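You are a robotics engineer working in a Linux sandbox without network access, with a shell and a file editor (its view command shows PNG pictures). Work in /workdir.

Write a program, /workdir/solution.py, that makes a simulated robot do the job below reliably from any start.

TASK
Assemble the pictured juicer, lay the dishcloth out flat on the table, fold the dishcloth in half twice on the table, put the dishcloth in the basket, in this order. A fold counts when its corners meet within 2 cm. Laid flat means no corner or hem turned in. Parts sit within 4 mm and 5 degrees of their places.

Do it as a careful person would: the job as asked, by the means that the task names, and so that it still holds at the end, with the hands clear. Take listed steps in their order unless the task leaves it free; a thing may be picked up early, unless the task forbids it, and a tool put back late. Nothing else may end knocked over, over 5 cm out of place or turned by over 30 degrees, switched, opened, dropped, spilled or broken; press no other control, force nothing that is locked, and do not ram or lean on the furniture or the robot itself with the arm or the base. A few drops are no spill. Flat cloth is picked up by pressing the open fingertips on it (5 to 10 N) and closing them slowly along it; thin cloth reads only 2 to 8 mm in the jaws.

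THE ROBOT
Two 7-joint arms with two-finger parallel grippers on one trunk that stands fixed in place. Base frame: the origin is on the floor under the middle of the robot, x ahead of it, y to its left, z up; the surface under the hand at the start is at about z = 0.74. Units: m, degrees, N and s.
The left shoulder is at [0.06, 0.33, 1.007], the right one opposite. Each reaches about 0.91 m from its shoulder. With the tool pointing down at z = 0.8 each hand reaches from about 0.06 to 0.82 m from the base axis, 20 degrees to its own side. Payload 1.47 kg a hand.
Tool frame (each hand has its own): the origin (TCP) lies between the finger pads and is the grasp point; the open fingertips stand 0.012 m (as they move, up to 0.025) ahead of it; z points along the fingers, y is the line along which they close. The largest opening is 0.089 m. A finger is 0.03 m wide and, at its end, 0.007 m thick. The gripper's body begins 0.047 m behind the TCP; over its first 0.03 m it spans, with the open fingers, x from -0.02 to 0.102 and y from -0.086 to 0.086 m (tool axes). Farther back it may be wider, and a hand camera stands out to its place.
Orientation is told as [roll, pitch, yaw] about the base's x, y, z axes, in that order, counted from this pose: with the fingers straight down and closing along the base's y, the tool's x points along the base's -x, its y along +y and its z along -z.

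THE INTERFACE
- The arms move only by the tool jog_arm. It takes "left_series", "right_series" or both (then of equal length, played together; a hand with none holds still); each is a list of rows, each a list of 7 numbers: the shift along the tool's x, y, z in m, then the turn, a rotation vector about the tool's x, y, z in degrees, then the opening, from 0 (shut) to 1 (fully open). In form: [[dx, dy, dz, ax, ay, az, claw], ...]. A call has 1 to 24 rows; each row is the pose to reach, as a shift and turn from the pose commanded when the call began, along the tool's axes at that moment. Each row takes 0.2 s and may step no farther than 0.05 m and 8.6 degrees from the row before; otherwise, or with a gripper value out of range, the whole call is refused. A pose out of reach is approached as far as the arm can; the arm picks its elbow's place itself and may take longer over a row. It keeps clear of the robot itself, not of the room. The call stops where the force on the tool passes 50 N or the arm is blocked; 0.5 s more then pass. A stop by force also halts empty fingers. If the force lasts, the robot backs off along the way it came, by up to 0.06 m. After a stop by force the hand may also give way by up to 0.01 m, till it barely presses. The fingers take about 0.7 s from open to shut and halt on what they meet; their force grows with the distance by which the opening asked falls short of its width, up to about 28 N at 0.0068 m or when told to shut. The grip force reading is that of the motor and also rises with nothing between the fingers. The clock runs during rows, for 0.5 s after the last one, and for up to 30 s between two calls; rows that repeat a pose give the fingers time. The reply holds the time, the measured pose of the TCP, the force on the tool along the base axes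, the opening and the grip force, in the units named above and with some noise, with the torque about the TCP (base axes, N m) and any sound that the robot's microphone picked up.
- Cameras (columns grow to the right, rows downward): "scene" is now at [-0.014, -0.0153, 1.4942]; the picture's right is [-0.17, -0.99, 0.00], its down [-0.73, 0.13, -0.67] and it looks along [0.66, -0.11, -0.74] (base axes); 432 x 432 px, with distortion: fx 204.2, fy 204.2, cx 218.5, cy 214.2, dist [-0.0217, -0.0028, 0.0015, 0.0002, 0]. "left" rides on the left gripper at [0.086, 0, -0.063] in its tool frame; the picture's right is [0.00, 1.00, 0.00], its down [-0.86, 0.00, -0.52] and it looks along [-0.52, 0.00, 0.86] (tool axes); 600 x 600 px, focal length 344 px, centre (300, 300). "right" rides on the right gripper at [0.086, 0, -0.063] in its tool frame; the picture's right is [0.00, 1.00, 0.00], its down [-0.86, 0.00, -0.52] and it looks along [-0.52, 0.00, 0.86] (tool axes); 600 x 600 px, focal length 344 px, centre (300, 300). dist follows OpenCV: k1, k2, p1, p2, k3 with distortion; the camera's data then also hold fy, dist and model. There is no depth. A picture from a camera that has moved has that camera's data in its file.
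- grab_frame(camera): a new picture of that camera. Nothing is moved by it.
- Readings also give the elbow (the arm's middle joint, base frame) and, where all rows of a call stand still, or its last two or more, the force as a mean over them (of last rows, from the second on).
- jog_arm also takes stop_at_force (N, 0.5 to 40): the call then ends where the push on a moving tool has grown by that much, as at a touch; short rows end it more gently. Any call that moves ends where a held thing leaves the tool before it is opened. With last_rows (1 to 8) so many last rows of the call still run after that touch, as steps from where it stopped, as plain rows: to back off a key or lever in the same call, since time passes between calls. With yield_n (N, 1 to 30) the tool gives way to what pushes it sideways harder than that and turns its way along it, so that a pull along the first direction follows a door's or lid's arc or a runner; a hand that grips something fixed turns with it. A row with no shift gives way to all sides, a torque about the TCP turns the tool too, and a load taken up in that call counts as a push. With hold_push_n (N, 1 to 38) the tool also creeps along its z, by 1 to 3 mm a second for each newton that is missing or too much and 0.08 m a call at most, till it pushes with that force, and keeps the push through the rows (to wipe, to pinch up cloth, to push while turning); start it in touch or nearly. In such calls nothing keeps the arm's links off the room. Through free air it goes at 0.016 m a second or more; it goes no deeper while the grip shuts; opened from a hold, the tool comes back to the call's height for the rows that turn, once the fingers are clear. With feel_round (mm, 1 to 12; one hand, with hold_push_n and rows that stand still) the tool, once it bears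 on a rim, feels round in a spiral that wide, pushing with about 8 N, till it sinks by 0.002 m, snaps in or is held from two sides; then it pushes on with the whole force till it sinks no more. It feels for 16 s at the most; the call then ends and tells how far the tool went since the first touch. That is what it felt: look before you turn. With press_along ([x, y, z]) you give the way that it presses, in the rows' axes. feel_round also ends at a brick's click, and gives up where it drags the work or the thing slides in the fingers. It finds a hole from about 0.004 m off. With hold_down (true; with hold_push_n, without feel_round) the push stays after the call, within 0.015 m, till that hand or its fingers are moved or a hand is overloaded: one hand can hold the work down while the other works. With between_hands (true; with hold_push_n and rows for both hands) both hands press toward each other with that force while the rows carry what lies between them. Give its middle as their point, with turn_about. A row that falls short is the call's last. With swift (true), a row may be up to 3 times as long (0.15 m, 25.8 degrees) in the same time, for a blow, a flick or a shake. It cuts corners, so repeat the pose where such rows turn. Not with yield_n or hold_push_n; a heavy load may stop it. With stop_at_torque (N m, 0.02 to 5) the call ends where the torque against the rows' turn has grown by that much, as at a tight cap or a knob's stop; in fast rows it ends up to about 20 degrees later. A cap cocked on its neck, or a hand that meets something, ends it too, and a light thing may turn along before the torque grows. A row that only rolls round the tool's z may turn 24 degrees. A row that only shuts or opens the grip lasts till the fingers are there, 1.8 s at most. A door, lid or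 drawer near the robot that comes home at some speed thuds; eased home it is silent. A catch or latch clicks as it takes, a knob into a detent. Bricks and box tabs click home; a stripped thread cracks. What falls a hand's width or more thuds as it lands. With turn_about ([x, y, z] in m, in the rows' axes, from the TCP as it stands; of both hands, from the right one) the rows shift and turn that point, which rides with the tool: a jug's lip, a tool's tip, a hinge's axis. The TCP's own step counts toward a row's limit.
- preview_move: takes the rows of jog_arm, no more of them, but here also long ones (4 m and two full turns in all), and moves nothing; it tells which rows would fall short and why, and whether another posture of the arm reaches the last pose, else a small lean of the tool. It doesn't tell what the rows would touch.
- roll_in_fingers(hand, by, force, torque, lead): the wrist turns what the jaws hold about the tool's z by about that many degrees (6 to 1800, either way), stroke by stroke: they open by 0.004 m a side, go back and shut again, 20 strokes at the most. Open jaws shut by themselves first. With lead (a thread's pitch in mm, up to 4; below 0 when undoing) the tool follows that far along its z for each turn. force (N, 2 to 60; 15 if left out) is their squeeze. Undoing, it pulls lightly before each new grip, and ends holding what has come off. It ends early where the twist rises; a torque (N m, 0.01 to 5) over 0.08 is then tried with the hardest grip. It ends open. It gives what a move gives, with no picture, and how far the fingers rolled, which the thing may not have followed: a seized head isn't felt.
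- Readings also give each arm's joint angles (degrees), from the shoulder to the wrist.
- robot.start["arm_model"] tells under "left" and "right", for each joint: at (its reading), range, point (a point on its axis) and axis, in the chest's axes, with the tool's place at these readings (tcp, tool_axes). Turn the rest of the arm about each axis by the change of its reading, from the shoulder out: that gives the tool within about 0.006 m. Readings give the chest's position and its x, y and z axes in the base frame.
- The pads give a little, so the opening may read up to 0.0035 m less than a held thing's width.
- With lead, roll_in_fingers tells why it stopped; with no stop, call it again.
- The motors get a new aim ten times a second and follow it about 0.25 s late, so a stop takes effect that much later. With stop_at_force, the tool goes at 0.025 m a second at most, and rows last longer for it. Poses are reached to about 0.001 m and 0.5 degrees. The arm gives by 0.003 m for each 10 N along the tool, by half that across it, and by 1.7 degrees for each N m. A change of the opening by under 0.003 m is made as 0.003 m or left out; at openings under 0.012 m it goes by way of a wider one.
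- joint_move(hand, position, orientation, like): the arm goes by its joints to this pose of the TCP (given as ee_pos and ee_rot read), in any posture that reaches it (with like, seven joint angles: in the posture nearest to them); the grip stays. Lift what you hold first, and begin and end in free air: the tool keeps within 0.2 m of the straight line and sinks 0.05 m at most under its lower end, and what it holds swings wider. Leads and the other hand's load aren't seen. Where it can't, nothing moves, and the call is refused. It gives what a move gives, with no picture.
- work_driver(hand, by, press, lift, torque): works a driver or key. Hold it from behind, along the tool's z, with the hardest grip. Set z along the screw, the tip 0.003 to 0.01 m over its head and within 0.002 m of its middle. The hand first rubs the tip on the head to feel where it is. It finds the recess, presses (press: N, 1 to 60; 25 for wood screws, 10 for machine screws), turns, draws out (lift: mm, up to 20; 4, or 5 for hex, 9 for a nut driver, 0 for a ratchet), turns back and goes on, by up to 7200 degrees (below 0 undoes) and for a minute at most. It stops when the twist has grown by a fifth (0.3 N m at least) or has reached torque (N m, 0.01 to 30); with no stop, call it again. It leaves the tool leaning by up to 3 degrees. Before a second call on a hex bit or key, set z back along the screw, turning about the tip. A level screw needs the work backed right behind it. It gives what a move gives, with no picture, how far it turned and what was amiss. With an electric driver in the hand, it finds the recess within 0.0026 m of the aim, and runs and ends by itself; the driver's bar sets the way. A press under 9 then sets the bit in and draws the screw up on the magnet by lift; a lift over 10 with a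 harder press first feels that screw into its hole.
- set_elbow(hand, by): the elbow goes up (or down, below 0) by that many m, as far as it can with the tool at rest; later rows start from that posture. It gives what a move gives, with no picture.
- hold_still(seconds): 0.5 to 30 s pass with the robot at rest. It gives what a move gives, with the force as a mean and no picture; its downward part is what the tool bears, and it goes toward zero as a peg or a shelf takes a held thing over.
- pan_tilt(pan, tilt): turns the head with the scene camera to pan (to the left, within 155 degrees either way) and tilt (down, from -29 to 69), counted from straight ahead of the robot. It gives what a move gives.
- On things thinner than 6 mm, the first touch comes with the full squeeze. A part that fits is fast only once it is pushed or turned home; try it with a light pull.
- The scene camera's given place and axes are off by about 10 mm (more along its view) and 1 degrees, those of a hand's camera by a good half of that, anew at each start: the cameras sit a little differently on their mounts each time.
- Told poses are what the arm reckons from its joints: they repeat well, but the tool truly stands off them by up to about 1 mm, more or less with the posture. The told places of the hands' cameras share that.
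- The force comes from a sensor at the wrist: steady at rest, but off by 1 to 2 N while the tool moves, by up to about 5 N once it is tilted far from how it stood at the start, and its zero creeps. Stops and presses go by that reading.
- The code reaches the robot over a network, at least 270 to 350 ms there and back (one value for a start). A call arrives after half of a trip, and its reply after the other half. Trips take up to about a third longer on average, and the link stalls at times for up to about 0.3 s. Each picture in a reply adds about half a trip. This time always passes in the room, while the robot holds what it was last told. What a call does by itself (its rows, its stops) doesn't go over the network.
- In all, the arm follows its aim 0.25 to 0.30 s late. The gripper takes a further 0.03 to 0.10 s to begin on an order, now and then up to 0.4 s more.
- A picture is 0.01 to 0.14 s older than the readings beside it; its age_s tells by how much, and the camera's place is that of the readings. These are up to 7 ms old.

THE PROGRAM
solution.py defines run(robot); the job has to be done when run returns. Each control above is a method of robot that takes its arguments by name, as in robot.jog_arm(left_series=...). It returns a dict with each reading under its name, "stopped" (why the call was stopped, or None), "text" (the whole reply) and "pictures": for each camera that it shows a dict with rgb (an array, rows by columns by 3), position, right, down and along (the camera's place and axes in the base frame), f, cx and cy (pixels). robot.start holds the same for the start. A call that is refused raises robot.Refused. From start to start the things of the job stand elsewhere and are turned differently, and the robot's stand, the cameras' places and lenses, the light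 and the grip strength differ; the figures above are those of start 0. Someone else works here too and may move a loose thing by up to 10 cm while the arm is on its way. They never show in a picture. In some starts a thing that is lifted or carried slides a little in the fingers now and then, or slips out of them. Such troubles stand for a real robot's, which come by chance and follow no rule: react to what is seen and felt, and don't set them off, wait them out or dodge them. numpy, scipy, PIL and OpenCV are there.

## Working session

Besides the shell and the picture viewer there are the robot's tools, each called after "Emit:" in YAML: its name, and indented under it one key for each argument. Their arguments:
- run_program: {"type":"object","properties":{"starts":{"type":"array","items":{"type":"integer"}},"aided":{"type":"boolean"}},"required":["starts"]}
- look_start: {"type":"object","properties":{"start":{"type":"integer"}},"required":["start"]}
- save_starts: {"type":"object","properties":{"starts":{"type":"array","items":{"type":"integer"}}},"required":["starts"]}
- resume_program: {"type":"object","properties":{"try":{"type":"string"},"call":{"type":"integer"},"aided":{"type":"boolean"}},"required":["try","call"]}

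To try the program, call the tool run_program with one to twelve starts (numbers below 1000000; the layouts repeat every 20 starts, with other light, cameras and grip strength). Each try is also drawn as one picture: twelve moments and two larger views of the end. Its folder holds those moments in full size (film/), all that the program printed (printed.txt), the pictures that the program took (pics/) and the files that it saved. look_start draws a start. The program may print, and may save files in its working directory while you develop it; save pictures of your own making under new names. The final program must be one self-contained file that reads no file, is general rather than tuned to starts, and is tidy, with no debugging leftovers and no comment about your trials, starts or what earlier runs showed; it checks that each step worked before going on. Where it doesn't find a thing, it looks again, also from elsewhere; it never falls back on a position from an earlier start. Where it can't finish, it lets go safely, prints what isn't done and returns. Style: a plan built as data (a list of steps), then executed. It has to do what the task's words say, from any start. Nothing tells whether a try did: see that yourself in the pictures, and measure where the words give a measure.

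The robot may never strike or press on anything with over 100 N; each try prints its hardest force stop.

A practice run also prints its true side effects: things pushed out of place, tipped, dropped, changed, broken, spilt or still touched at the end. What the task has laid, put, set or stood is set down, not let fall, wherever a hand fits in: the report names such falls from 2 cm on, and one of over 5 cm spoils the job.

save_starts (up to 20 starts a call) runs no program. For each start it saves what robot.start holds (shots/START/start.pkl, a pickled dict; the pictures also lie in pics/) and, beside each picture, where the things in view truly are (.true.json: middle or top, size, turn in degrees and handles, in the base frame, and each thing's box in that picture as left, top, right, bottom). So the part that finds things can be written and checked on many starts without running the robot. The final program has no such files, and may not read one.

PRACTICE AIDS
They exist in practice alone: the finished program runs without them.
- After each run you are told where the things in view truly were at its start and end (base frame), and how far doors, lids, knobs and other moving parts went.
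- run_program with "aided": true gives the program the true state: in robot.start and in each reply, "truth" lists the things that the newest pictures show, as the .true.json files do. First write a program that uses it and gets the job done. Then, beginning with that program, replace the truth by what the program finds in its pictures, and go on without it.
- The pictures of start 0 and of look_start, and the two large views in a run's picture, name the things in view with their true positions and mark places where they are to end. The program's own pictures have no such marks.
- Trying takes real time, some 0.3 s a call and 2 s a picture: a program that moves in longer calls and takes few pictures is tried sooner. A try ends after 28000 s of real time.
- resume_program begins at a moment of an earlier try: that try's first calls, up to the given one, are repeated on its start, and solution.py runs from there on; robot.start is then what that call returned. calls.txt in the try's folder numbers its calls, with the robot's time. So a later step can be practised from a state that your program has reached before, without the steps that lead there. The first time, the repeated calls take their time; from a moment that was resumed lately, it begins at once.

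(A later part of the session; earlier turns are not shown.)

```bash
cd /workdir; cat src/a_base.py
```

```text
"""Assemble the juicer, spread the dishcloth, fold it twice and lay it in the basket.

Lengths are in metres and angles in degrees, in the base frame.  A tool pose is the
vector [x, y, z, lean_x, lean_y, yaw]: the fingers point down, turned by yaw, and then
lean toward the level direction (lean_x, lean_y) by that vector's length.
"""
import itertools
import math
from dataclasses import dataclass, replace
from functools import cached_property, partial
from typing import Callable

import cv2
import numpy as np
from scipy.ndimage import gaussian_filter1d
from scipy.optimize import least_squares, minimize
from scipy.spatial.transform import Rotation

TABLE = 0.74
HIGH = 1.12
FULL_OPENING = 0.0888
FINGER_WIDTH = 0.03
HANDS = ("left", "right")
UP = np.array([0.0, 0.0, 1.0])
FINGERS_DOWN = np.diag([-1.0, 1.0, -1.0])
CAMERA_PLACE = np.array([0.086, 0.0, -0.063])
CAMERA_PITCH = 31.1
CAMERA_AXES = np.array([[0, -0.856, -0.517], [1, 0, 0], [0, -0.517, 0.856]])
WRIST_REACH = (0.16, 0.637)
EXTRA_LEANS = sorted(range(-45, 64, 3), key=abs)


class Trouble(Exception):
    """A step has not worked."""


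# ---------------------------------------------------------------- geometry

def length(vector):
    return float(np.linalg.norm(vector))


def unit(vector):
    return np.asarray(vector, float) / (length(vector) + 1e-12)


def toward(angle):
    return np.array([math.cos(math.radians(angle)), math.sin(math.radians(angle))])


def bearing(vector):
    return math.degrees(math.atan2(vector[1], vector[0]))


def across(vector):
    """A level vector turned to the left by a right angle."""
    return np.array([-vector[1], vector[0]])


def wrap(angle, span=360.0):
    return (angle + span / 2) % span - span / 2


def turn(vector):
    return Rotation.from_rotvec(np.radians(vector)).as_matrix()


def pose(xy, z, yaw, lean=(0.0, 0.0)):
    return np.array([xy[0], xy[1], z, lean[0], lean[1], yaw], float)


def shifted(start, xy=(0.0, 0.0), z=0.0):
    return start + pose(xy, z, 0.0)


def at_height(start, z):
    return shifted(start, z=z - start[2])


def axes_of(tool):
    """The tool's x, y and z as columns."""
    return turn([tool[4], -tool[3], 0.0]) @ turn(UP * tool[5]) @ FINGERS_DOWN


def pose_of(position, axes):
    lean = unit(axes[:2, 2]) * math.degrees(math.acos(np.clip(-axes[2, 2], -1, 1)))
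    upright = turn([-lean[1], lean[0], 0.0]) @ axes
    return pose(position, position[2], bearing(-upright[:, 0]), lean)


def tip_ahead(opening):
    """How far the fingertips stand ahead of the tool's origin."""
    return float(np.interp(opening, [0, 0.036, 0.058, 0.075, FULL_OPENING],
                           [0.0257, 0.025, 0.0215, 0.017, 0.012]))


def finger_points(opening):
    """Points on the outside of each finger, in the tool's axes."""
    return np.array([[(x * FINGER_WIDTH / 2, side * (opening / 2 + thick), tip_ahead(opening) - back)
                      for x in (-1, 0, 1)
                      for back, thick in ((0, 0), (0, 0.007), (0.02, 0.012), (0.04, 0.024), (0.059, 0.042),
                                          (0.059, 0))] for side in (-1, 1)])


def tips_at(xy, z, yaw, lean=(0.0, 0.0), opening=0.0):
    """The tool pose that puts the middle between the fingertips at this place."""
    tool = pose(xy, z, yaw, lean)
    tool[:3] -= tip_ahead(opening) * axes_of(tool)[:, 2]
    return tool


def viewpoint(target, distance, yaw, slant=0.0):
    """The tool pose whose camera looks at a point, this far slanted from the vertical."""
    tool = pose(target, target[2], yaw, toward(yaw) * (slant - CAMERA_PITCH))
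    tool[:3] -= axes_of(tool) @ (CAMERA_PLACE + distance * CAMERA_AXES[:, 2])
    return tool


# ---------------------------------------------------------------- pictures

def ramp(value, low, high):
    return np.clip((value - low) / (high - low), 0, 1)


class View:
    """A picture, with its camera's place corrected by the fitted mount."""

    def __init__(self, picture, mount=np.zeros(6), cast=(0.0, 0.0), opening=FULL_OPENING):
        told = np.column_stack([picture["right"], picture["down"], picture["along"]])
        self.place = picture["position"] + told @ mount[:3]
        self.axes = told @ turn(mount[3:])
        self.focal = np.array([picture["f"], picture.get("fy", picture["f"])])
        self.centre = np.array([picture["cx"], picture["cy"]]) - 0.5
        self.rgb = np.ascontiguousarray(picture["rgb"])
        self.cast = cast
        self.fingers = picture["position"] + (finger_points(opening) - CAMERA_PLACE) @ CAMERA_AXES @ told.T
        if picture.get("dist") is not None:
            lens = np.diag([*self.focal, 1.0])
            lens[:2, 2] = self.centre
            self.rgb = cv2.undistort(self.rgb, lens, np.array(picture["dist"], float))

    def pixels(self, points):
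        seen = (points - self.place) @ self.axes
        return seen[..., :2] / np.maximum(seen[..., 2:], 1e-3) * self.focal + self.centre

    def rays(self, pixels):
        flat = (np.asarray(pixels, float) - self.centre) / self.focal
        return np.concatenate([flat, np.ones_like(flat[..., :1])], -1) @ self.axes.T

    def sample(self, image, points):
        """The values of an image of this view where the points appear, zero outside."""
        pixels = self.pixels(points).astype(np.float32)
        values = cv2.remap(image, pixels.reshape(-1, *pixels.shape[-2:]), None, cv2.INTER_LINEAR)
        return values.reshape(pixels.shape[:-1] + image.shape[2:])

    @cached_property
    def light(self):
        return np.log(cv2.GaussianBlur(self.rgb.astype(np.float32), (0, 0), 0.8) + 6)

    @cached_property
    def edges(self):
        return edge_field(self.light, 0.04)

    @cached_property
    def unhidden(self):
        """One where the room shows, zero on the fingers and the gripper's body."""
        hidden = np.zeros(self.rgb.shape[:2], np.float32)
        hidden[-50:] = 1
        for finger in self.pixels(self.fingers).astype(np.int32):
            cv2.fillConvexPoly(hidden, cv2.convexHull(finger), 1)
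        return 1 - cv2.dilate(hidden, np.ones((25, 25)))

    @cached_property
    def tint(self):
        """Red over green and green over blue, as logarithms, without the colour cast."""
        red, green, blue = cv2.split(self.light)
        return red - green - self.cast[0], green - blue - self.cast[1]

    @cached_property
    def colours(self):
        """For each colour, how surely each pixel has it."""
        warm, gold = self.tint
        lit = ramp(self.light.max(2), 3.3, 3.7)
        ranges = {
            "green": ramp(warm, 0.05, -0.08) * ramp(gold, 0.2, 0.35),
            "yellow": ramp(warm, 0.0, 0.08) * ramp(gold - 1.43 * warm, 0.25, 0.5),
            "orange": ramp(warm, 0.5, 0.62) * ramp(gold - 0.5 * warm, -0.1, 0.05),
            "red": ramp(warm - gold, 0.1, 0.34),
            "wicker": ramp(gold - warm, 0.2, 0.36) * ramp(warm, 0.12, 0.22),
            "pale": ramp(np.hypot(warm - 0.08, gold - 0.14), 0.3, 0.2),
            "wood": ramp(np.hypot(warm - 0.4, gold - 0.57), 0.3, 0.2),
        }
        return {name: (share * lit).astype(np.float32) for name, share in ranges.items()}


def edge_field(light, faint):
    """Cosine and sine of twice the edges' normal angle, weighted by their distinctness."""
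    gx = cv2.Sobel(light, cv2.CV_32F, 1, 0, scale=0.125)
    gy = cv2.Sobel(light, cv2.CV_32F, 0, 1, scale=0.125)
    xx, yy, xy = (gx * gx).sum(2), (gy * gy).sum(2), (gx * gy).sum(2)
    size = np.sqrt(xx + yy) + 1e-6
    return np.dstack([xx - yy, 2 * xy]) / (size * (size + faint))[..., None]


def colour_cast(pictures):
    """How far the camera shifts the tint of the wooden top."""
    tints = np.concatenate([np.dstack(View(picture).tint)[:360:4, ::4].reshape(-1, 2) for picture in pictures])
    wood = tints[(tints[:, 0] > 0.18) & (tints[:, 0] < 0.6) & (tints[:, 1] > 0.32)]
    return tuple(float(shift) for shift in np.median(wood, 0) - (0.42, 0.6))


def fit_mount(pictures):
    """The shift and turn of a hand's camera that make the rays of common features meet."""
    views = [View(picture) for picture in pictures]
    sift, features = cv2.SIFT_create(nfeatures=1500, contrastThreshold=0.02), []
    for view in views:
        grey = cv2.cvtColor(view.rgb, cv2.COLOR_RGB2GRAY)
        lit = cv2.erode((cv2.blur(grey, (5, 5)) > 30).astype(np.uint8), np.ones((9, 9), np.uint8))
        keys, marks = sift.detectAndCompute(grey, lit)
        if len(keys) > 10:
            rays = view.rays(np.array([key.pt for key in keys]) - 0.25) @ view.axes
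            features.append((view, rays, np.sqrt(marks / marks.sum(1, keepdims=True))))
    pairs = [((a[0].place, b[0].place), (a[0].axes, b[0].axes), (a[1][m.queryIdx], b[1][m.trainIdx]))
             for a, b in itertools.combinations(features, 2)
             for m, second in cv2.BFMatcher().knnMatch(a[2], b[2], k=2)
             if m.distance < 0.8 * second.distance]
    if len(pairs) < 60:
        raise Trouble("the camera shows too little to be calibrated")
    places, axes, rays = (np.array(column) for column in zip(*pairs))

    def meet(mount):
        origin = places + axes @ mount[:3]
        way = np.einsum("npab,npb->npa", axes @ turn(mount[3:]), rays)
        base, normal = origin[:, 1] - origin[:, 0], np.cross(way[:, 0], way[:, 1])
        size = np.linalg.norm(normal, axis=1) + 1e-9
        depth = (np.cross(base, way[:, 1]) * normal).sum(1) / size ** 2
        return (base * normal).sum(1) / size, origin[:, 0, 2] + depth * way[:, 0, 2], size

    mount, spread = np.zeros(6), np.array([0.005] * 3 + [0.6] * 3)
    for gate in (0.025, 0.008, 0.003, 0.0015):
        miss, height, size = meet(mount)
        good = (abs(miss) < gate) & (height > TABLE - 0.04) & (height < TABLE + 0.3) & (size > 0.05)
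        mount = least_squares(lambda m: np.r_[meet(m)[0][good], 0.0005 * m / spread], mount,
                              loss="soft_l1", f_scale=gate / 4, x_scale=spread).x
    return mount


class Map:
    """A level grid of points; rows run along x and columns along y."""

    def __init__(self, centre, half, step):
        self.step = step
        self.origin = np.asarray(centre[:2], float) - half
        counts = np.ceil(2 * np.broadcast_to(half, 2) / step).astype(int) + 1
        self.xy = self.origin + step * np.moveaxis(np.indices(counts), 0, -1)

    def of(self, view, image, z):
        return view.sample(image, np.dstack([self.xy, np.full(self.xy.shape[:2], z)]))

    def peak(self, image):
        return self.xy[np.unravel_index(np.argmax(image), image.shape)]


# ---------------------------------------------------------------- the robot

class Arm:
    """The kinematics of one arm."""

    def __init__(self, start, hand):
        model = start["arm_model"][hand]
        chest, origin = np.array(start["chest axes"]).T, np.array(start["chest position"])
        self.sign = 1 if hand == "left" else -1
        self.angles = np.array(model["at"], float)
        self.low, self.high = np.array(model["range"], float).T
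        self.points = np.array(model["point"]) @ chest.T + origin
        self.hinges = np.array([unit(chest @ axis) for axis in model["axis"]])
        self.tcp = chest @ model["tcp"] + origin
        self.axes = Rotation.from_matrix(chest @ np.array(model["tool_axes"]).T).as_matrix()
        wrist = (self.tcp - self.points[5]) @ self.axes
        self.wrist_back, self.wrist_aside = wrist[2], length(wrist[:2])

    def heading(self, xy):
        return bearing(np.asarray(xy[:2]) - self.points[0, :2])

    def roll(self, tool):
        """How far the wrist is rolled from the middle of its range."""
        return wrap(tool[5] - self.heading(tool) - 180)

    def strain(self, tool):
        """By how much the wrist would be too far from the shoulder, or too near to it."""
        hand = (tool[:3] - self.points[0]) @ axes_of(tool)
        span = math.hypot(hand[2] - self.wrist_back, length(hand[:2]) - self.wrist_aside)
        return max(span - WRIST_REACH[1], WRIST_REACH[0] - span, 0.0)

    def leaning(self, xy, z, yaw, lean=(0.0, 0.0), opening=0.0):
        """The pose with the fingertips at a place, leaning as much more as the reach needs."""
        outward = toward(self.heading(xy))
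        tools = [tips_at(xy, z, yaw, lean + extra * outward, opening) for extra in EXTRA_LEANS]
        return min(tools, key=self.strain)

    def nearest(self, tool):
        """The pose itself, or the nearest one toward the shoulder that does not stretch the arm."""
        inward = -0.01 * toward(self.heading(tool))
        return min((shifted(tool, count * inward) for count in range(20)), key=self.strain)

    def arc(self, start, end):
        """Poses that lead round the shoulder from one pose to another."""
        shoulder, ends = self.points[0, :2], []
        for tool in (start, end):
            ends.append([length(tool[:2] - shoulder), self.heading(tool), *tool[2:5], self.roll(tool)])
        count = 1 + int(abs(ends[1][1] - ends[0][1]) / 25)
        return [pose(shoulder + radius * toward(heading), z, heading + 180 + roll, lean)
                for radius, heading, z, *lean, roll in np.linspace(*ends, count + 1)[1:]]

    def solve(self, tool, margin=2.0, elbow_out=0.0):
        """Joint angles for a pose with the elbow up and this far outward, or None if out of reach."""
        angles = np.array([-self.sign * self.heading(tool), 10, 0, 110, 0, 60,
                           np.clip(self.sign * self.roll(tool), -165, 165)], float)
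        angles += elbow_out * np.array([-300, 200, 350, 0, -200, 0, 0])
        wanted, outward = axes_of(tool), np.r_[toward(self.heading(tool) + 90 * self.sign), 0]
        for count in range(70):
            axes, shift, points, hinges = np.eye(3), np.zeros(3), [], []
            for point, hinge, step in zip(self.points, self.hinges,
                                          turn(self.hinges * (angles - self.angles)[:, None])):
                points.append(axes @ point + shift)
                hinges.append(axes @ hinge)
                axes = axes @ step
                shift = points[-1] - axes @ point
            tcp = axes @ self.tcp + shift
            twist = Rotation.from_matrix(wanted @ (axes @ self.axes).T).as_rotvec()
            miss = np.r_[tool[:3] - tcp, 0.3 * twist]
            if count > 12 and length(miss) < 5e-4:
                return angles
            jacobian = np.vstack([np.cross(hinges, tcp - np.array(points)).T, 0.3 * np.array(hinges).T])
            inverse = jacobian.T @ np.linalg.inv(jacobian @ jacobian.T + 4e-4 * np.eye(6))
            change = np.degrees(inverse @ miss)
            if count < 40:
                wish = -angles * [0, 0, 0.3, 0, 0.1, 0, 0]
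                if elbow_out:
                    sway = np.cross(hinges[:3], points[3] - np.array(points[:3])) @ outward
                    wish = np.r_[1500 * sway * (elbow_out - outward @ (points[3] - points[0])), np.zeros(4)]
                change += (np.eye(7) - inverse @ jacobian) @ wish
            change *= min(1, 17 / (abs(change).max() + 1e-9))
            angles = np.clip(angles + change, self.low + margin, self.high - margin)
        return None


class Body:
    """The robot, moved by poses in the base frame."""

    def __init__(self, robot):
        self.robot, self.reading = robot, robot.start
        self.arms = {hand: Arm(robot.start, hand) for hand in HANDS}
        self.opening = {hand: self.width(hand) for hand in HANDS}
        self.aim = {hand: self.tool(hand) for hand in HANDS}
        self.cameras = {}

    def tool(self, hand):
        """The measured pose, with its yaw counted along the wrist's range."""
        arm = self.arms[hand]
        axes = Rotation.from_euler("xyz", self.reading[hand + "_ee_rot"], degrees=True).as_matrix()
        tool = pose_of(np.array(self.reading[hand + "_ee_pos"], float), axes @ FINGERS_DOWN)
        rough = arm.heading(tool) + 180 + arm.sign * self.reading[hand + "_joint angles"][6]
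        tool[5] = rough + wrap(tool[5] - rough)
        return tool

    def width(self, hand):
        return self.reading[hand + "_grip_width"]

    def force(self, hand):
        return np.array(self.reading.get(hand + "_mean force", self.reading[hand + "_wrist_force"]))

    def heard_click(self):
        return any(sound in str(self.reading.get("heard")) for sound in ("snap", "click"))

    def reaches(self, hand, *tools):
        arm = self.arms[hand]
        return all(abs(arm.roll(tool)) < 165 and arm.solve(tool, 4.0) is not None for tool in tools)

    def rows(self, ways, step):
        """Cut the ways into rows that the hands play together."""
        rows = {hand: [np.r_[self.aim[hand], self.opening[hand]]] for hand in ways}
        for goals in zip(*ways.values()):
            spans = {}
            for hand, goal in zip(ways, goals):
                arm, last = self.arms[hand], rows[hand][-1]
                span = np.r_[goal, last[6]][:7] - last
                span[5] = wrap(span[5])
                if abs(span[5]) > 20:
                    span[5] = arm.heading(goal) + 180 + arm.roll(goal) - last[5]
                spans[hand] = span
            count = max(math.ceil(max(length(span[:3]) / step, (length(span[3:5]) + abs(span[5])) / 8.4, 1))
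                        for span in spans.values())
            for hand, span in spans.items():
                rows[hand] += list(np.linspace(rows[hand][-1], rows[hand][-1] + span, count + 1)[1:])
        return {hand: series[1:] for hand, series in rows.items()}

    def follow(self, ways, step=0.04, wait=0, **options):
        """Lead the hands through equally many poses each; tell whether they were stopped.

        A seventh number in a pose is the opening to reach with it.
        """
        rows = {hand: series + series[-1:] * wait for hand, series in self.rows(ways, step).items()}
        for first in range(0, max(map(len, rows.values())), 24):
            series = {}
            for hand in ways:
                base, axes = self.aim[hand], axes_of(self.aim[hand])
                series[hand + "_series"] = [
                    [*((row[:3] - base[:3]) @ axes).tolist(),
                     *Rotation.from_matrix(axes.T @ axes_of(row)).as_rotvec(degrees=True).tolist(),
                     float(np.clip(row[6] / FULL_OPENING, 0, 1))] for row in rows[hand][first:first + 24]]
            self.reading = self.robot.jog_arm(**series, **options)
            for hand in ways:
                self.note_end(hand, rows[hand][first:first + 24], options)
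            if self.halted():
                break
        return self.halted()

    def halted(self):
        return bool(self.reading["stopped"]) or "out of reach" in self.reading["text"]

    def note_end(self, hand, rows, options=()):
        """Keep track of the commanded pose, which the next call's rows count from."""
        tool, end = self.tool(hand), rows[-1].copy()
        if self.halted():
            way = np.array([np.r_[self.aim[hand], self.opening[hand]], *rows])
            way = np.linspace(way[:-1], way[1:], 50, axis=1).reshape(-1, 7)[::-1]
            end = way[np.argmin(np.linalg.norm((way[:, :6] - tool) * [1, 1, 1, 0.001, 0.001, 0.001], axis=1))]
        unloaded = tool[:3] - 0.0003 * self.force(hand) * (length(self.force(hand)) > 3)
        if "feel_round" in options:
            end[:3] = unloaded
        elif "hold_push_n" in options:
            along = axes_of(end)[:, 2]
            end[:3] += along * (along @ (unloaded - end[:3]))
        if length(end[:3] - unloaded) > 0.004 or length(end[3:6] - tool[3:]) > 3:
            end[:6] = np.r_[unloaded, tool[3:]]
        self.aim[hand], self.opening[hand] = end[:6], end[6]

    def move(self, hand, *goals, **options):
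        return self.follow({hand: goals}, **options)

    def settle(self, hand, goal):
        """Go to a pose in free air and take up what is left of the miss."""
        self.move(hand, goal, wait=1)
        for _ in range(2):
            miss = self.tool(hand)[:3] - goal[:3]
            if length(miss) < 0.0009:
                break
            self.aim[hand][:3] += 0.7 * miss
            self.move(hand, goal, wait=1)

    def grip(self, hand, opening, rows=1):
        openings = np.linspace(self.opening[hand], opening, rows + 1)[1:]
        self.move(hand, *(np.r_[self.aim[hand], each] for each in openings), wait=2)

    def rise(self, hand, z=HIGH):
        tool = self.aim[hand]
        if tool[2] < z - 0.01:
            self.move(hand, *(self.arms[hand].nearest(at_height(tool, each)) for each in (min(z, tool[2] + 0.05), z)))

    def swing(self, hand, goal, elbow_out=0.0):
        """Go by the joints, high above the table, into the posture with the elbow up."""
        self.rise(hand, min(HIGH, goal[2]))
        angles = self.arms[hand].solve(goal, elbow_out=elbow_out)
        if angles is None:
            raise Trouble(f"the {hand} hand cannot reach a pose")
        told = Rotation.from_matrix(axes_of(goal) @ FINGERS_DOWN).as_euler("xyz", degrees=True)
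        try:
            self.reading = self.robot.joint_move(hand=hand, position=goal[:3].tolist(),
                                                 orientation=told.tolist(), like=angles.tolist())
        except self.robot.Refused:
            self.move(hand, goal)
        else:
            self.aim[hand] = self.tool(hand)
            self.note_end(hand, [np.r_[goal[:5], self.aim[hand][5] + wrap(goal[5] - self.aim[hand][5]),
                                       self.opening[hand]]])

    def travel(self, hand, goal, level, opening=None):
        """Take a hand to a pose by way of a height that clears what is in between."""
        arm = self.arms[hand]
        start, end = (arm.nearest(at_height(tool, max(level, tool[2]))) for tool in (self.aim[hand], goal))
        way = [start, start] if self.aim[hand][2] < level - 0.005 else []
        way += arm.arc(start, end)
        way[-1] = np.r_[end, self.opening[hand] if opening is None else opening]
        if self.move(hand, *way, goal):
            self.swing(hand, arm.nearest(at_height(goal, max(goal[2], level + 0.08))))
            if self.move(hand, np.r_[goal, way[-1][6]]):
                raise Trouble(f"the {hand} hand is held up on its way")

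    def park(self, hand):
        self.swing(hand, pose((0.3, 0.55 * self.arms[hand].sign), HIGH, 180))

    def picture(self, camera):
        return self.robot.grab_frame(camera=camera)["pictures"][camera]

    def look(self, hand):
        return View(self.picture(hand), *self.cameras[hand], self.width(hand))

    def survey(self, hand, viewpoints):
        """Pictures from several poses; the first survey also calibrates the camera."""
        pictures = []
        for tool in viewpoints:
            self.swing(hand, tool)
            if self.opening[hand] < FULL_OPENING - 0.004:
                self.grip(hand, FULL_OPENING)
            pictures.append(self.picture(hand))
        if hand not in self.cameras:
            self.cameras[hand] = fit_mount(pictures), colour_cast(pictures)
        return [View(picture, *self.cameras[hand]) for picture in pictures]
```

```bash
cd /workdir; cat src/d_outline.py src/f_plan.py; cat dev/hook.py dev/x3.py
```

```text
# ---------------------------------------------------------------- finding the cloth and the basket

CLOTH_SIZE = np.array([0.396, 0.294])
BASKET_SIZE = np.array([0.264, 0.214])
BASKET_FLOOR = TABLE + 0.005
BASKET_RIM = TABLE + 0.04
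SPACING = 0.002


@dataclass(frozen=True)
class Corner:
    """A vertex of an outline, the ways that its sides run, and how true a corner it looks.

    With a sense, it is a plain spot of a hem, and its ways lead along the hem and into the cloth.
    """
    place: np.ndarray
    onward: np.ndarray
    backward: np.ndarray
    quality: float
    sense: int = 0


def flawless(*flaws):
    return 1 / (1 + sum(flaw ** 2 for flaw in flaws))


class Outline:
    """The cloth's outline on the table, counter-clockwise, as all the views agree on it."""

    def __init__(self, views, centre, half=0.42, step=0.001):
        grid = Map(centre, half, step)
        reds = np.array([grid.of(view, view.colours["red"], TABLE + 0.002) for view in views])
        shown = np.array([grid.of(view, view.unhidden, TABLE + 0.002) for view in views]) > 0.9
        anywhere = (reds * shown).max(0)
        everywhere = np.where(shown, reds, 1).min(0) * shown.any(0)
        mask = (cv2.GaussianBlur(everywhere, (0, 0), 1.0) > 0.5).astype(np.uint8)
        contours = cv2.findContours(mask, cv2.RETR_EXTERNAL, cv2.CHAIN_APPROX_NONE)[0]
        contour = max(contours, key=cv2.contourArea, default=np.zeros((1, 1, 2), np.int32))
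        self.area = cv2.contourArea(contour) * step ** 2
        if self.area < 0.003:
            raise Trouble("the dishcloth is not to be seen")
        cells = contour[:, 0, ::-1]
        self.whole = bool(cv2.erode(shown.any(0).astype(np.uint8), np.ones((7, 7)))[tuple(cells.T)].all())
        parallax = cv2.distanceTransform((anywhere > 0.5).astype(np.uint8), cv2.DIST_L2, 3)
        points = np.c_[grid.origin + step * cells, step * parallax[tuple(cells.T)]]
        points = gaussian_filter1d(points, 1.5, axis=0, mode="wrap")
        run = np.r_[0, np.cumsum(np.linalg.norm(np.diff(points[:, :2], axis=0), axis=1))]
        even = np.column_stack([np.interp(np.arange(0, run[-1], SPACING), run, column) for column in points.T])
        self.points, self.raised = even[:, :2], even[:, 2]
        (x, y), sides, angle = cv2.minAreaRect(self.points.astype(np.float32))
        self.centre, self.size = np.array([x, y]), sorted(sides, reverse=True)
        self.lengthwise = toward(angle + 90 * (sides[1] > sides[0]))

    def index_of(self, place):
        return int(np.argmin(np.linalg.norm(self.points - place, axis=1)))

    def side(self, index, sense):
        """The line through the next points in one sense: its middle, way, bend and height."""
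        near = (index + sense * np.arange(3, 19)) % len(self.points)
        middle = self.points[near].mean(0)
        _, spread, axes = np.linalg.svd(self.points[near] - middle)
        way = axes[0] * np.sign(axes[0] @ (middle - self.points[index]))
        return middle, way, spread[1] / 4, self.raised[near].mean()

    def corner(self, index):
        """Fit a corner to the outline on both sides of one of its points."""
        (first, second), (onward, backward), bends, heights = zip(self.side(index, 1), self.side(index, -1))
        skew = wrap(bearing(backward) - bearing(onward) - 90)
        place = first + onward * np.linalg.lstsq(np.c_[onward, -backward], second - first)[0][0]
        blunt = np.linalg.norm(self.points - place, axis=1).min()
        return Corner(place if blunt < 0.005 else self.points[index], onward, backward,
                      flawless(skew / 20, sum(bends) / 0.002, blunt / 0.006, sum(heights) / 0.014))

    def hem_spot(self, index, sense):
        _, way, bend, height = self.side(index, sense)
        return Corner(self.points[index], way, sense * across(way), flawless(bend / 0.001, height / 0.004), sense)

    def hem_from(self, corner, sense):
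        """Spots along the outline from a corner, as far as it keeps its direction."""
        start, last = self.index_of(corner.place), corner.onward if sense > 0 else corner.backward
        for count in range(20, int(CLOTH_SIZE[0] / SPACING), 5):
            spot = self.hem_spot((start + sense * count) % len(self.points), -sense)
            if -spot.onward @ last < 0.95 or -spot.onward @ unit(spot.place - corner.place) < 0.85:
                return
            last = -spot.onward
            yield spot

    def same_as(self, corner):
        """This outline's corner or spot that matches one seen before, or None."""
        if corner.sense:
            seen = self.hem_spot(self.index_of(corner.place), corner.sense)
        else:
            seen = min(self.corners, key=lambda each: length(each.place - corner.place))
        return seen if length(seen.place - corner.place) < 0.04 and seen.onward @ corner.onward > 0.7 else None

    def shows_in(self, view):
        """Whether the cloth still lies as it did."""
        normals = np.gradient(self.points, axis=0)[:, ::-1] * (-1, 1) / SPACING
        rings = np.array([np.c_[self.points + aside * normals, np.full(len(normals), TABLE + 0.002)]
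                          for aside in (0.007, -0.014)])
        shown = view.sample(view.unhidden, rings).min(0) > 0.9
        inside, outside = view.sample(view.colours["red"], rings)[:, shown] > 0.5
        log("shows", shown.sum(), (inside & ~outside).mean())
        return (inside & ~outside).sum() >= 0.75 * shown.sum()

    @cached_property
    def corners(self):
        """The chief vertices of the outline's hull, counter-clockwise."""
        hull = sorted(cv2.convexHull(self.points.astype(np.float32), returnPoints=False).ravel())
        while len(hull) > 3:
            here = self.points[hull]
            before, after = np.roll(here, 1, 0) - here, np.roll(here, -1, 0) - here
            heights = (abs(before[:, 0] * after[:, 1] - before[:, 1] * after[:, 0])
                       / np.linalg.norm(after - before, axis=1))
            if heights.min() > 0.012:
                break
            del hull[np.argmin(heights)]
        return [max((self.corner((index + shift) % len(self.points)) for shift in range(-8, 9, 2)),
                    key=lambda corner: corner.quality) for index in hull]

    @cached_property
    def quad(self):
        """The corners at the near left, the near right, the far right and the far left."""
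        askew = wrap(bearing(self.lengthwise), 90)
        return [max(self.corners, key=lambda corner: corner.place @ toward(askew + angle))
                for angle in (135, 225, 315, 45)]

    def ends(self, way):
        """The middles of two opposite sides, the second of them this way, by lines through all four."""
        corners, lines = [corner.place for corner in self.quad], []
        for start, end in zip(corners, corners[1:] + corners[:1]):
            side = end - start
            along, aside = ((self.points - start) @ np.c_[side, across(side)] / (side @ side + 1e-9)).T
            near = (abs(along - 0.5) < 0.42) & (abs(aside) * length(side) < 0.025)
            if near.sum() < 10 or length(side) < 0.08:
                raise Trouble("the dishcloth has lost its shape")
            slope, offset = np.polyfit(along[near], aside[near], 1)
            lines.append(np.cross(np.r_[start + offset * across(side), 1],
                                  np.r_[end + (offset + slope) * across(side), 1]))
        meets = np.cross(np.roll(lines, 1, 0), lines)
        meets = meets[:, :2] / meets[:, 2:]
        middles = (meets + np.roll(meets, 1, 0)) / 2
        ahead = int(np.argmax((middles - self.centre) @ way / np.linalg.norm(middles - self.centre, axis=1)))
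        return middles[ahead - 2], middles[ahead]

    def is_rectangle(self, size, under, over):
        """Whether it has four straight sides of this size along y and x, give or take."""
        corners = np.array([corner.place for corner in self.quad])
        sides = np.roll(corners, -1, 0) - corners
        excess = np.linalg.norm(sides, axis=1).reshape(2, 2) - size
        depths = np.array([(self.points - corner) @ across(unit(side)) for corner, side in zip(corners, sides)])
        log("rect", excess.ravel(), depths.min(0).min().round(4), depths.min(0).max().round(4), [round(c.quality, 2) for c in self.quad])
        return bool((excess > -np.array(under)).all() and (excess < over).all() and abs(depths.min(0)).max() < 0.016)


@dataclass(frozen=True)
class Basket:
    centre: np.ndarray
    yaw: float

    def front(self):
        """The least x of its rim."""
        return self.centre[0] - (BASKET_SIZE / 2 - 0.02) @ abs(toward(self.yaw)) - 0.02

    def distance(self, xy):
        """How far points lie outside the rim; below zero, inside it."""
        local = (xy - self.centre) @ np.column_stack([toward(self.yaw), toward(self.yaw + 90)])
        beyond = abs(local) - BASKET_SIZE / 2 + 0.02
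        return np.linalg.norm(np.maximum(beyond, 0), axis=-1) + np.minimum(beyond.max(-1), 0) - 0.02


def blend(grid, views, images, z):
    """The mean of what the views show on a grid."""
    shown = [grid.of(view, view.unhidden, z) > 0.99 for view in views]
    shown = [cv2.erode(each.astype(np.float32), np.ones((5, 5)))[..., None] for each in shown]
    return sum(each * np.atleast_3d(image) for each, image in zip(shown, images)) / (sum(shown) + 0.3)


def find_basket(views, centre, half, step=0.003):
    """The basket, by the edges of its rim and its golden colour."""
    grid, patch = Map(centre, np.add(half, 0.18), step), Map((0, 0), 0.18, step)
    edges = blend(grid, views, [edge_field(grid.of(view, view.light, BASKET_RIM), 0.04) for view in views],
                  BASKET_RIM)
    wicker = blend(grid, views, [grid.of(view, view.colours["wicker"], BASKET_RIM) for view in views],
                   BASKET_RIM)[..., 0]
    found = []
    for yaw in range(-180, 0, 3):
        distance = Basket(np.zeros(2), yaw).distance(patch.xy).astype(np.float32)
        angle = 2 * np.arctan2(*np.gradient(distance))
        rim, inside, around = (zone.astype(np.float32) / zone.sum() for zone in (
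            abs(distance + 0.004) < 0.006, abs(distance + 0.02) < 0.015, abs(distance - 0.025) < 0.01))
        score = (cv2.filter2D(edges[..., 0], -1, rim * np.cos(angle))
                 + cv2.filter2D(edges[..., 1], -1, rim * np.sin(angle))
                 + cv2.filter2D(wicker, -1, 0.5 * (inside - around)))
        found.append((float(score.max()), Basket(grid.peak(score), yaw)))
    score, basket = max(found, key=lambda each: each[0])
    log("basket", score, basket)
    if score < 0.3:
        raise Trouble("the basket is not to be seen")
    return basket


def table_corner(views):
    """The table's near edge and its right end: where along x and along y the bright top begins."""
    def brink(grid, axis):
        steps = [np.gradient(grid.of(view, view.light[..., 0].copy(), TABLE), axis=axis) for view in views]
        profile = np.clip(blend(grid, views, steps, TABLE), -0.3, 0.3).sum((1 - axis, 2))
        return float(grid.origin[axis] + grid.step * np.argmax(profile))

    edge = brink(Map((0.3, -0.25), (0.18, 0.3), 0.002), 0)
    return edge, brink(Map((edge + 0.09, -0.7), (0.06, 0.15), 0.002), 1)


# ---------------------------------------------------------------- the plan

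SPREAD = "lay the dishcloth out flat"
SETBACKS = 5


@dataclass(frozen=True)
class Step:
    """An action that raises Trouble unless it has worked, and the step to go back to in that case."""
    goal: str
    action: Callable
    back_to: str = ""


def make_plan(body, juicer, cloth):
    return [
        Step("find the juicer's parts", juicer.search),
        Step("true up the left camera", juicer.true_up),
        *(Step(f"fit the {fitting.part.name}", partial(juicer.fit, fitting)) for fitting in FITTINGS),
        Step("find the dishcloth and the basket", cloth.search),
        Step(SPREAD, cloth.spread),
        Step("fold the dishcloth once", cloth.fold_lengthwise, back_to=SPREAD),
        Step("fold the dishcloth again", cloth.fold_across, back_to=SPREAD),
        Step("put the dishcloth in the basket", cloth.stow, back_to=SPREAD),
        Step("take the hands clear", partial(body.park, "right")),
    ]


def execute(plan, let_go):
    """Work through the steps; tell which are not done."""
    goals, count, setbacks = [step.goal for step in plan], 0, 0
    while count < len(plan):
        step = plan[count]
        try:
            log("STEP", step.goal)
            step.action()
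            count += 1
        except Trouble as trouble:
            print(f"could not {step.goal}: {trouble}")
            log("TROUBLE", trouble)
            let_go()
            setbacks += 1
            if setbacks > SETBACKS:
                break
            count = goals.index(step.back_to or step.goal)
    return goals[count:]


def run(robot):
    body = Body(robot)
    juicer = Juicer(body)
    cloth = Cloth(body, juicer)
    undone = execute(make_plan(body, juicer, cloth), cloth.put_down)
    print("not done: " + "; ".join(undone) if undone else "done")


# ---- practice-only logging ----
import pickle, time, traceback, sys
np.set_printoptions(precision=4, suppress=True, linewidth=200)
LOG = open("log.txt", "w", buffering=1)
NAMES={'stand':'juicer stand','cup':'juice cup','strainer':'pip strainer','sieve':'pulp sieve','lime cone':'lime cone','lemon cone':'lemon cone','dome':'dust dome','grip':'dome grip'}
def log(*a): print(' '.join(map(str,a)).replace('np.float64','').replace('array','').replace('Sighting',''), file=LOG)
class Spy:
    def __init__(s, robot):
        s._r = robot; s.start = robot.start; s.Refused = robot.Refused; s.n = 0; s.truth = {}; s.t = 0; s.hist=[]; s.t0=time.time(); s.note(robot.start)
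    def note(s, r):
        for t in r.get('truth') or []: s.truth[t['name']] = t
        if r.get('truth'): s.hist.append((s.n, r['truth'], {k:v for k,v in r.items() if k.endswith(('ee_pos','ee_rot','width','time_s'))}))
    def __getattr__(s, name):
        f = getattr(s._r, name)
        def call(**kw):
            keep_state(s.n)
            try: r = f(**kw)
            except s.Refused as e:
                s.n += 1; log(f'  #{s.n} {name} REFUSED', e); raise
            s.n += 1; s.note(r); s.t = r.get('time_s', s.t)
            if name == 'grab_frame': log(f'  #{s.n} pic', kw['camera']); return r
            hs = [h for h in HANDS if h + '_series' in kw or kw.get('hand') == h] or ['left']
            o = {k: v for k, v in kw.items() if k not in ('left_series', 'right_series', 'position', 'orientation', 'like', 'hand', 'press_along')}
            extra = [l.replace('out of reach, approached as far as the arm can', 'OOR') for l in r['text'].split('\n') if not l.startswith(('left_', 'right_', 'time_s', 'chest', 'head', 'truth')) and l.strip() and 'stops so far' not in l and 'all rows' not in l.lower() and 'joints allow' not in l]
            log(f'  #{s.n} {s.t} {name[:5]}', len(kw.get(hs[0] + '_series', [])), o or '', *[f"{h[0]} {r[h+'_ee_pos']} {r[h+'_ee_rot']} F{r.get(h+'_mean force', r[h+'_wrist_force'])} w{r[h+'_grip_width']}" for h in hs], 'STOP ' + r['stopped'].split('; the commanded')[0].replace('the force on the tool changed by as much as was asked','force') if r['stopped'] else '', ' | '.join(l for l in extra if not (r['stopped'] and l[:15] in r['stopped']))[:300], {k:v for k,v in r.items() if k not in s.start and k not in ('truth','stopped','text') and 'mean' not in k and 'allow' not in k and 'stopped' not in k and 'reach' not in k and k not in ('heard','stops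 so far')} or '')
            return r
        return call
    def foot(s, part):
        t = s.truth.get(NAMES[part.name])
        if not t: return None
        c = np.array([*t['centre'][:2], t['foot_top_z'][0]])
        if part.name == 'cup': c[:2] -= 0.018 * toward(t['yaw'])
        return c, t['tilt'], t['yaw']
real_run = run
def run(robot):
    global SPY
    SPY = Spy(robot)
    try: experiment(SPY)
    except Exception:
        log(traceback.format_exc()); print(traceback.format_exc().strip().split('\n')[-1][:200])
    finally:
        keep_state(SPY.n); pickle.dump(STATES, open('states.pkl', 'wb'))
        pickle.dump(SPY.hist, open('truth.pkl', 'wb'))
        if BODIES: pickle.dump(BODIES[0].cameras, open('cameras.pkl', 'wb'))
        log('wall', round(time.time() - SPY.t0), 'sim', SPY.t)
BODIES = []
_init = Body.__init__
def _init2(self, robot): _init(self, robot); BODIES.append(self)
Body.__init__ = _init2
def _cloth(s):
    t = s.truth.get('dishcloth')
    return t and ('CLOTH', t['own_corners'], t['lies_open'], t['top_z'])
def _outline(s, o):
    return ('OUT area %.4f whole %d size %.3f %.3f' % (o.area, o.whole, *o.size), [(*np.round(c.place, 3).tolist(), round(float(c.quality), 2)) for c in o.corners], s.cloth())
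Spy.cloth, Spy.outline = _cloth, _outline
def fake_juicer(robot, b):
    J = Juicer(b); t = robot.truth['juicer stand']
    J.seen[STAND] = Sighting(np.r_[t['centre'][:2], TABLE]); J.level = lambda: 0.973
    return J
STANDS = [[0.383, -0.042], [0.458, 0.15], [0.43, 0.047], [0.431, 0.0], [0.409, 0.132], [0.329, 0.007], [0.442, -0.045], [0.309, -0.029], [0.386, 0.048], [0.295, 0.149], [0.317, 0.143], [0.308, -0.037], [0.337, -0.003], [0.338, 0.189], [0.407, -0.016], [0.445, 0.125], [0.491, 0.149], [0.384, 0.125], [0.344, 0.033], [0.413, 0.077]]
def layout_index(robot):
    return int(np.argmin(np.linalg.norm(np.array(STANDS) - robot.truth['juicer stand']['centre'][:2], axis=1)))
def real_juicer(robot, b):
    J = Juicer(b); J.search(); J.true_up(); J.level = lambda: 0.973
    return J
STATES = {}; LIVE = {}
def _track(cls):
    init = cls.__init__
    def init2(self, *a): init(self, *a); LIVE[cls.__name__] = self
    cls.__init__ = init2
for _c in (Body, Juicer, Cloth): _track(_c)
def _plain(v):
    if isinstance(v, dict): return ('dict', [(_plain(k), _plain(x)) for k, x in v.items()])
    if isinstance(v, (list, tuple)): return (type(v).__name__, [_plain(x) for x in v])
    if isinstance(v, Part): return ('part', v.name)
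    if isinstance(v, (Arm, Sighting, Outline, Corner, Basket, Pinch)): return ('obj', type(v).__name__, _plain(dict(v.__dict__)))
    return ('raw', v)
def _live(v):
    if v[0] == 'dict': return {_live(k): _live(x) for k, x in v[1]}
    if v[0] in ('list', 'tuple'): return {'list': list, 'tuple': tuple}[v[0]](map(_live, v[1]))
    if v[0] == 'part': return next(p for p in PARTS if p.name == v[1])
    if v[0] == 'obj': o = object.__new__(globals()[v[1]]); o.__dict__.update(_live(v[2])); return o
    return v[1]
def keep_state(n):
    STATES[n] = pickle.dumps({k: _plain({a: x for a, x in o.__dict__.items() if not callable(x) and a not in ('robot', 'body', 'juicer', 'views', 'level', 'reading')}) for k, o in LIVE.items()})
def restored(robot):
    import base64, zlib
    n, blob = pickle.loads(zlib.decompress(base64.b64decode(STATE))); st = pickle.loads(blob); robot.n = n
    b, J, C = (object.__new__(c) for c in (Body, Juicer, Cloth))
    for o in (b, J, C): o.__dict__.update(_live(st[type(o).__name__])); LIVE[type(o).__name__] = o
    b.robot, b.reading, J.body, J.views, C.body, C.juicer = robot, robot.start, b, [], b, J
    if len(J.stack) < 8: J.level = lambda: 0.973
    BODIES.append(b)
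    return b, J, C
SNAP = []
def _snap(s):
    for cam in SNAP: s.grab_frame(camera=cam)
Spy.snap = _snap
def true_corners(): return np.array(SPY.truth['dishcloth']['own_corners'])
def try_pinch(b, C, hand, spot, inward, yaw, inner, opening, lean, force, steps=12):
    yaw = yaw + wrap(bearing(across(inward)) - yaw, 180)
    tool = tips_at(spot + (inner - opening / 2) * inward, TABLE + 0.0006, yaw, lean * inward, opening)
    b.move(hand, np.r_[shifted(tool, z=0.04), opening], shifted(tool, z=0.012), step=0.02, wait=1)
    shares = np.r_[np.zeros(7), np.linspace(0, 1, steps)]
    C.rub(hand, b.aim[hand], np.outer(shares, opening / 2 * inward), opening * (1 - shares), force)
    lifted = shifted(tool, opening / 2 * inward, 0.012)
    for _ in range(2):
        if not b.move(hand, np.r_[lifted, 0], wait=1): break
    C.pinches[hand] = Pinch(tips_at(spot + (inner - PINCH_OPENING / 2) * inward, TABLE, yaw, (0, 0), PINCH_OPENING), inward, spot)
    return lifted
def experiment(robot):
    global SETBACKS
    SETBACKS = 0; SNAP.append('right')
    b = Body(robot); J = real_juicer(robot, b); C = Cloth(b, J)
    shake = C.shake_out; rounds = []
    def limited(*a):
        rounds.append(1)
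        if len(rounds) > 5: raise RuntimeError('rounds')
        shake(*a)
    C.shake_out = limited
    print(execute(make_plan(b, J, C)[9:], C.put_down), len(rounds))
```

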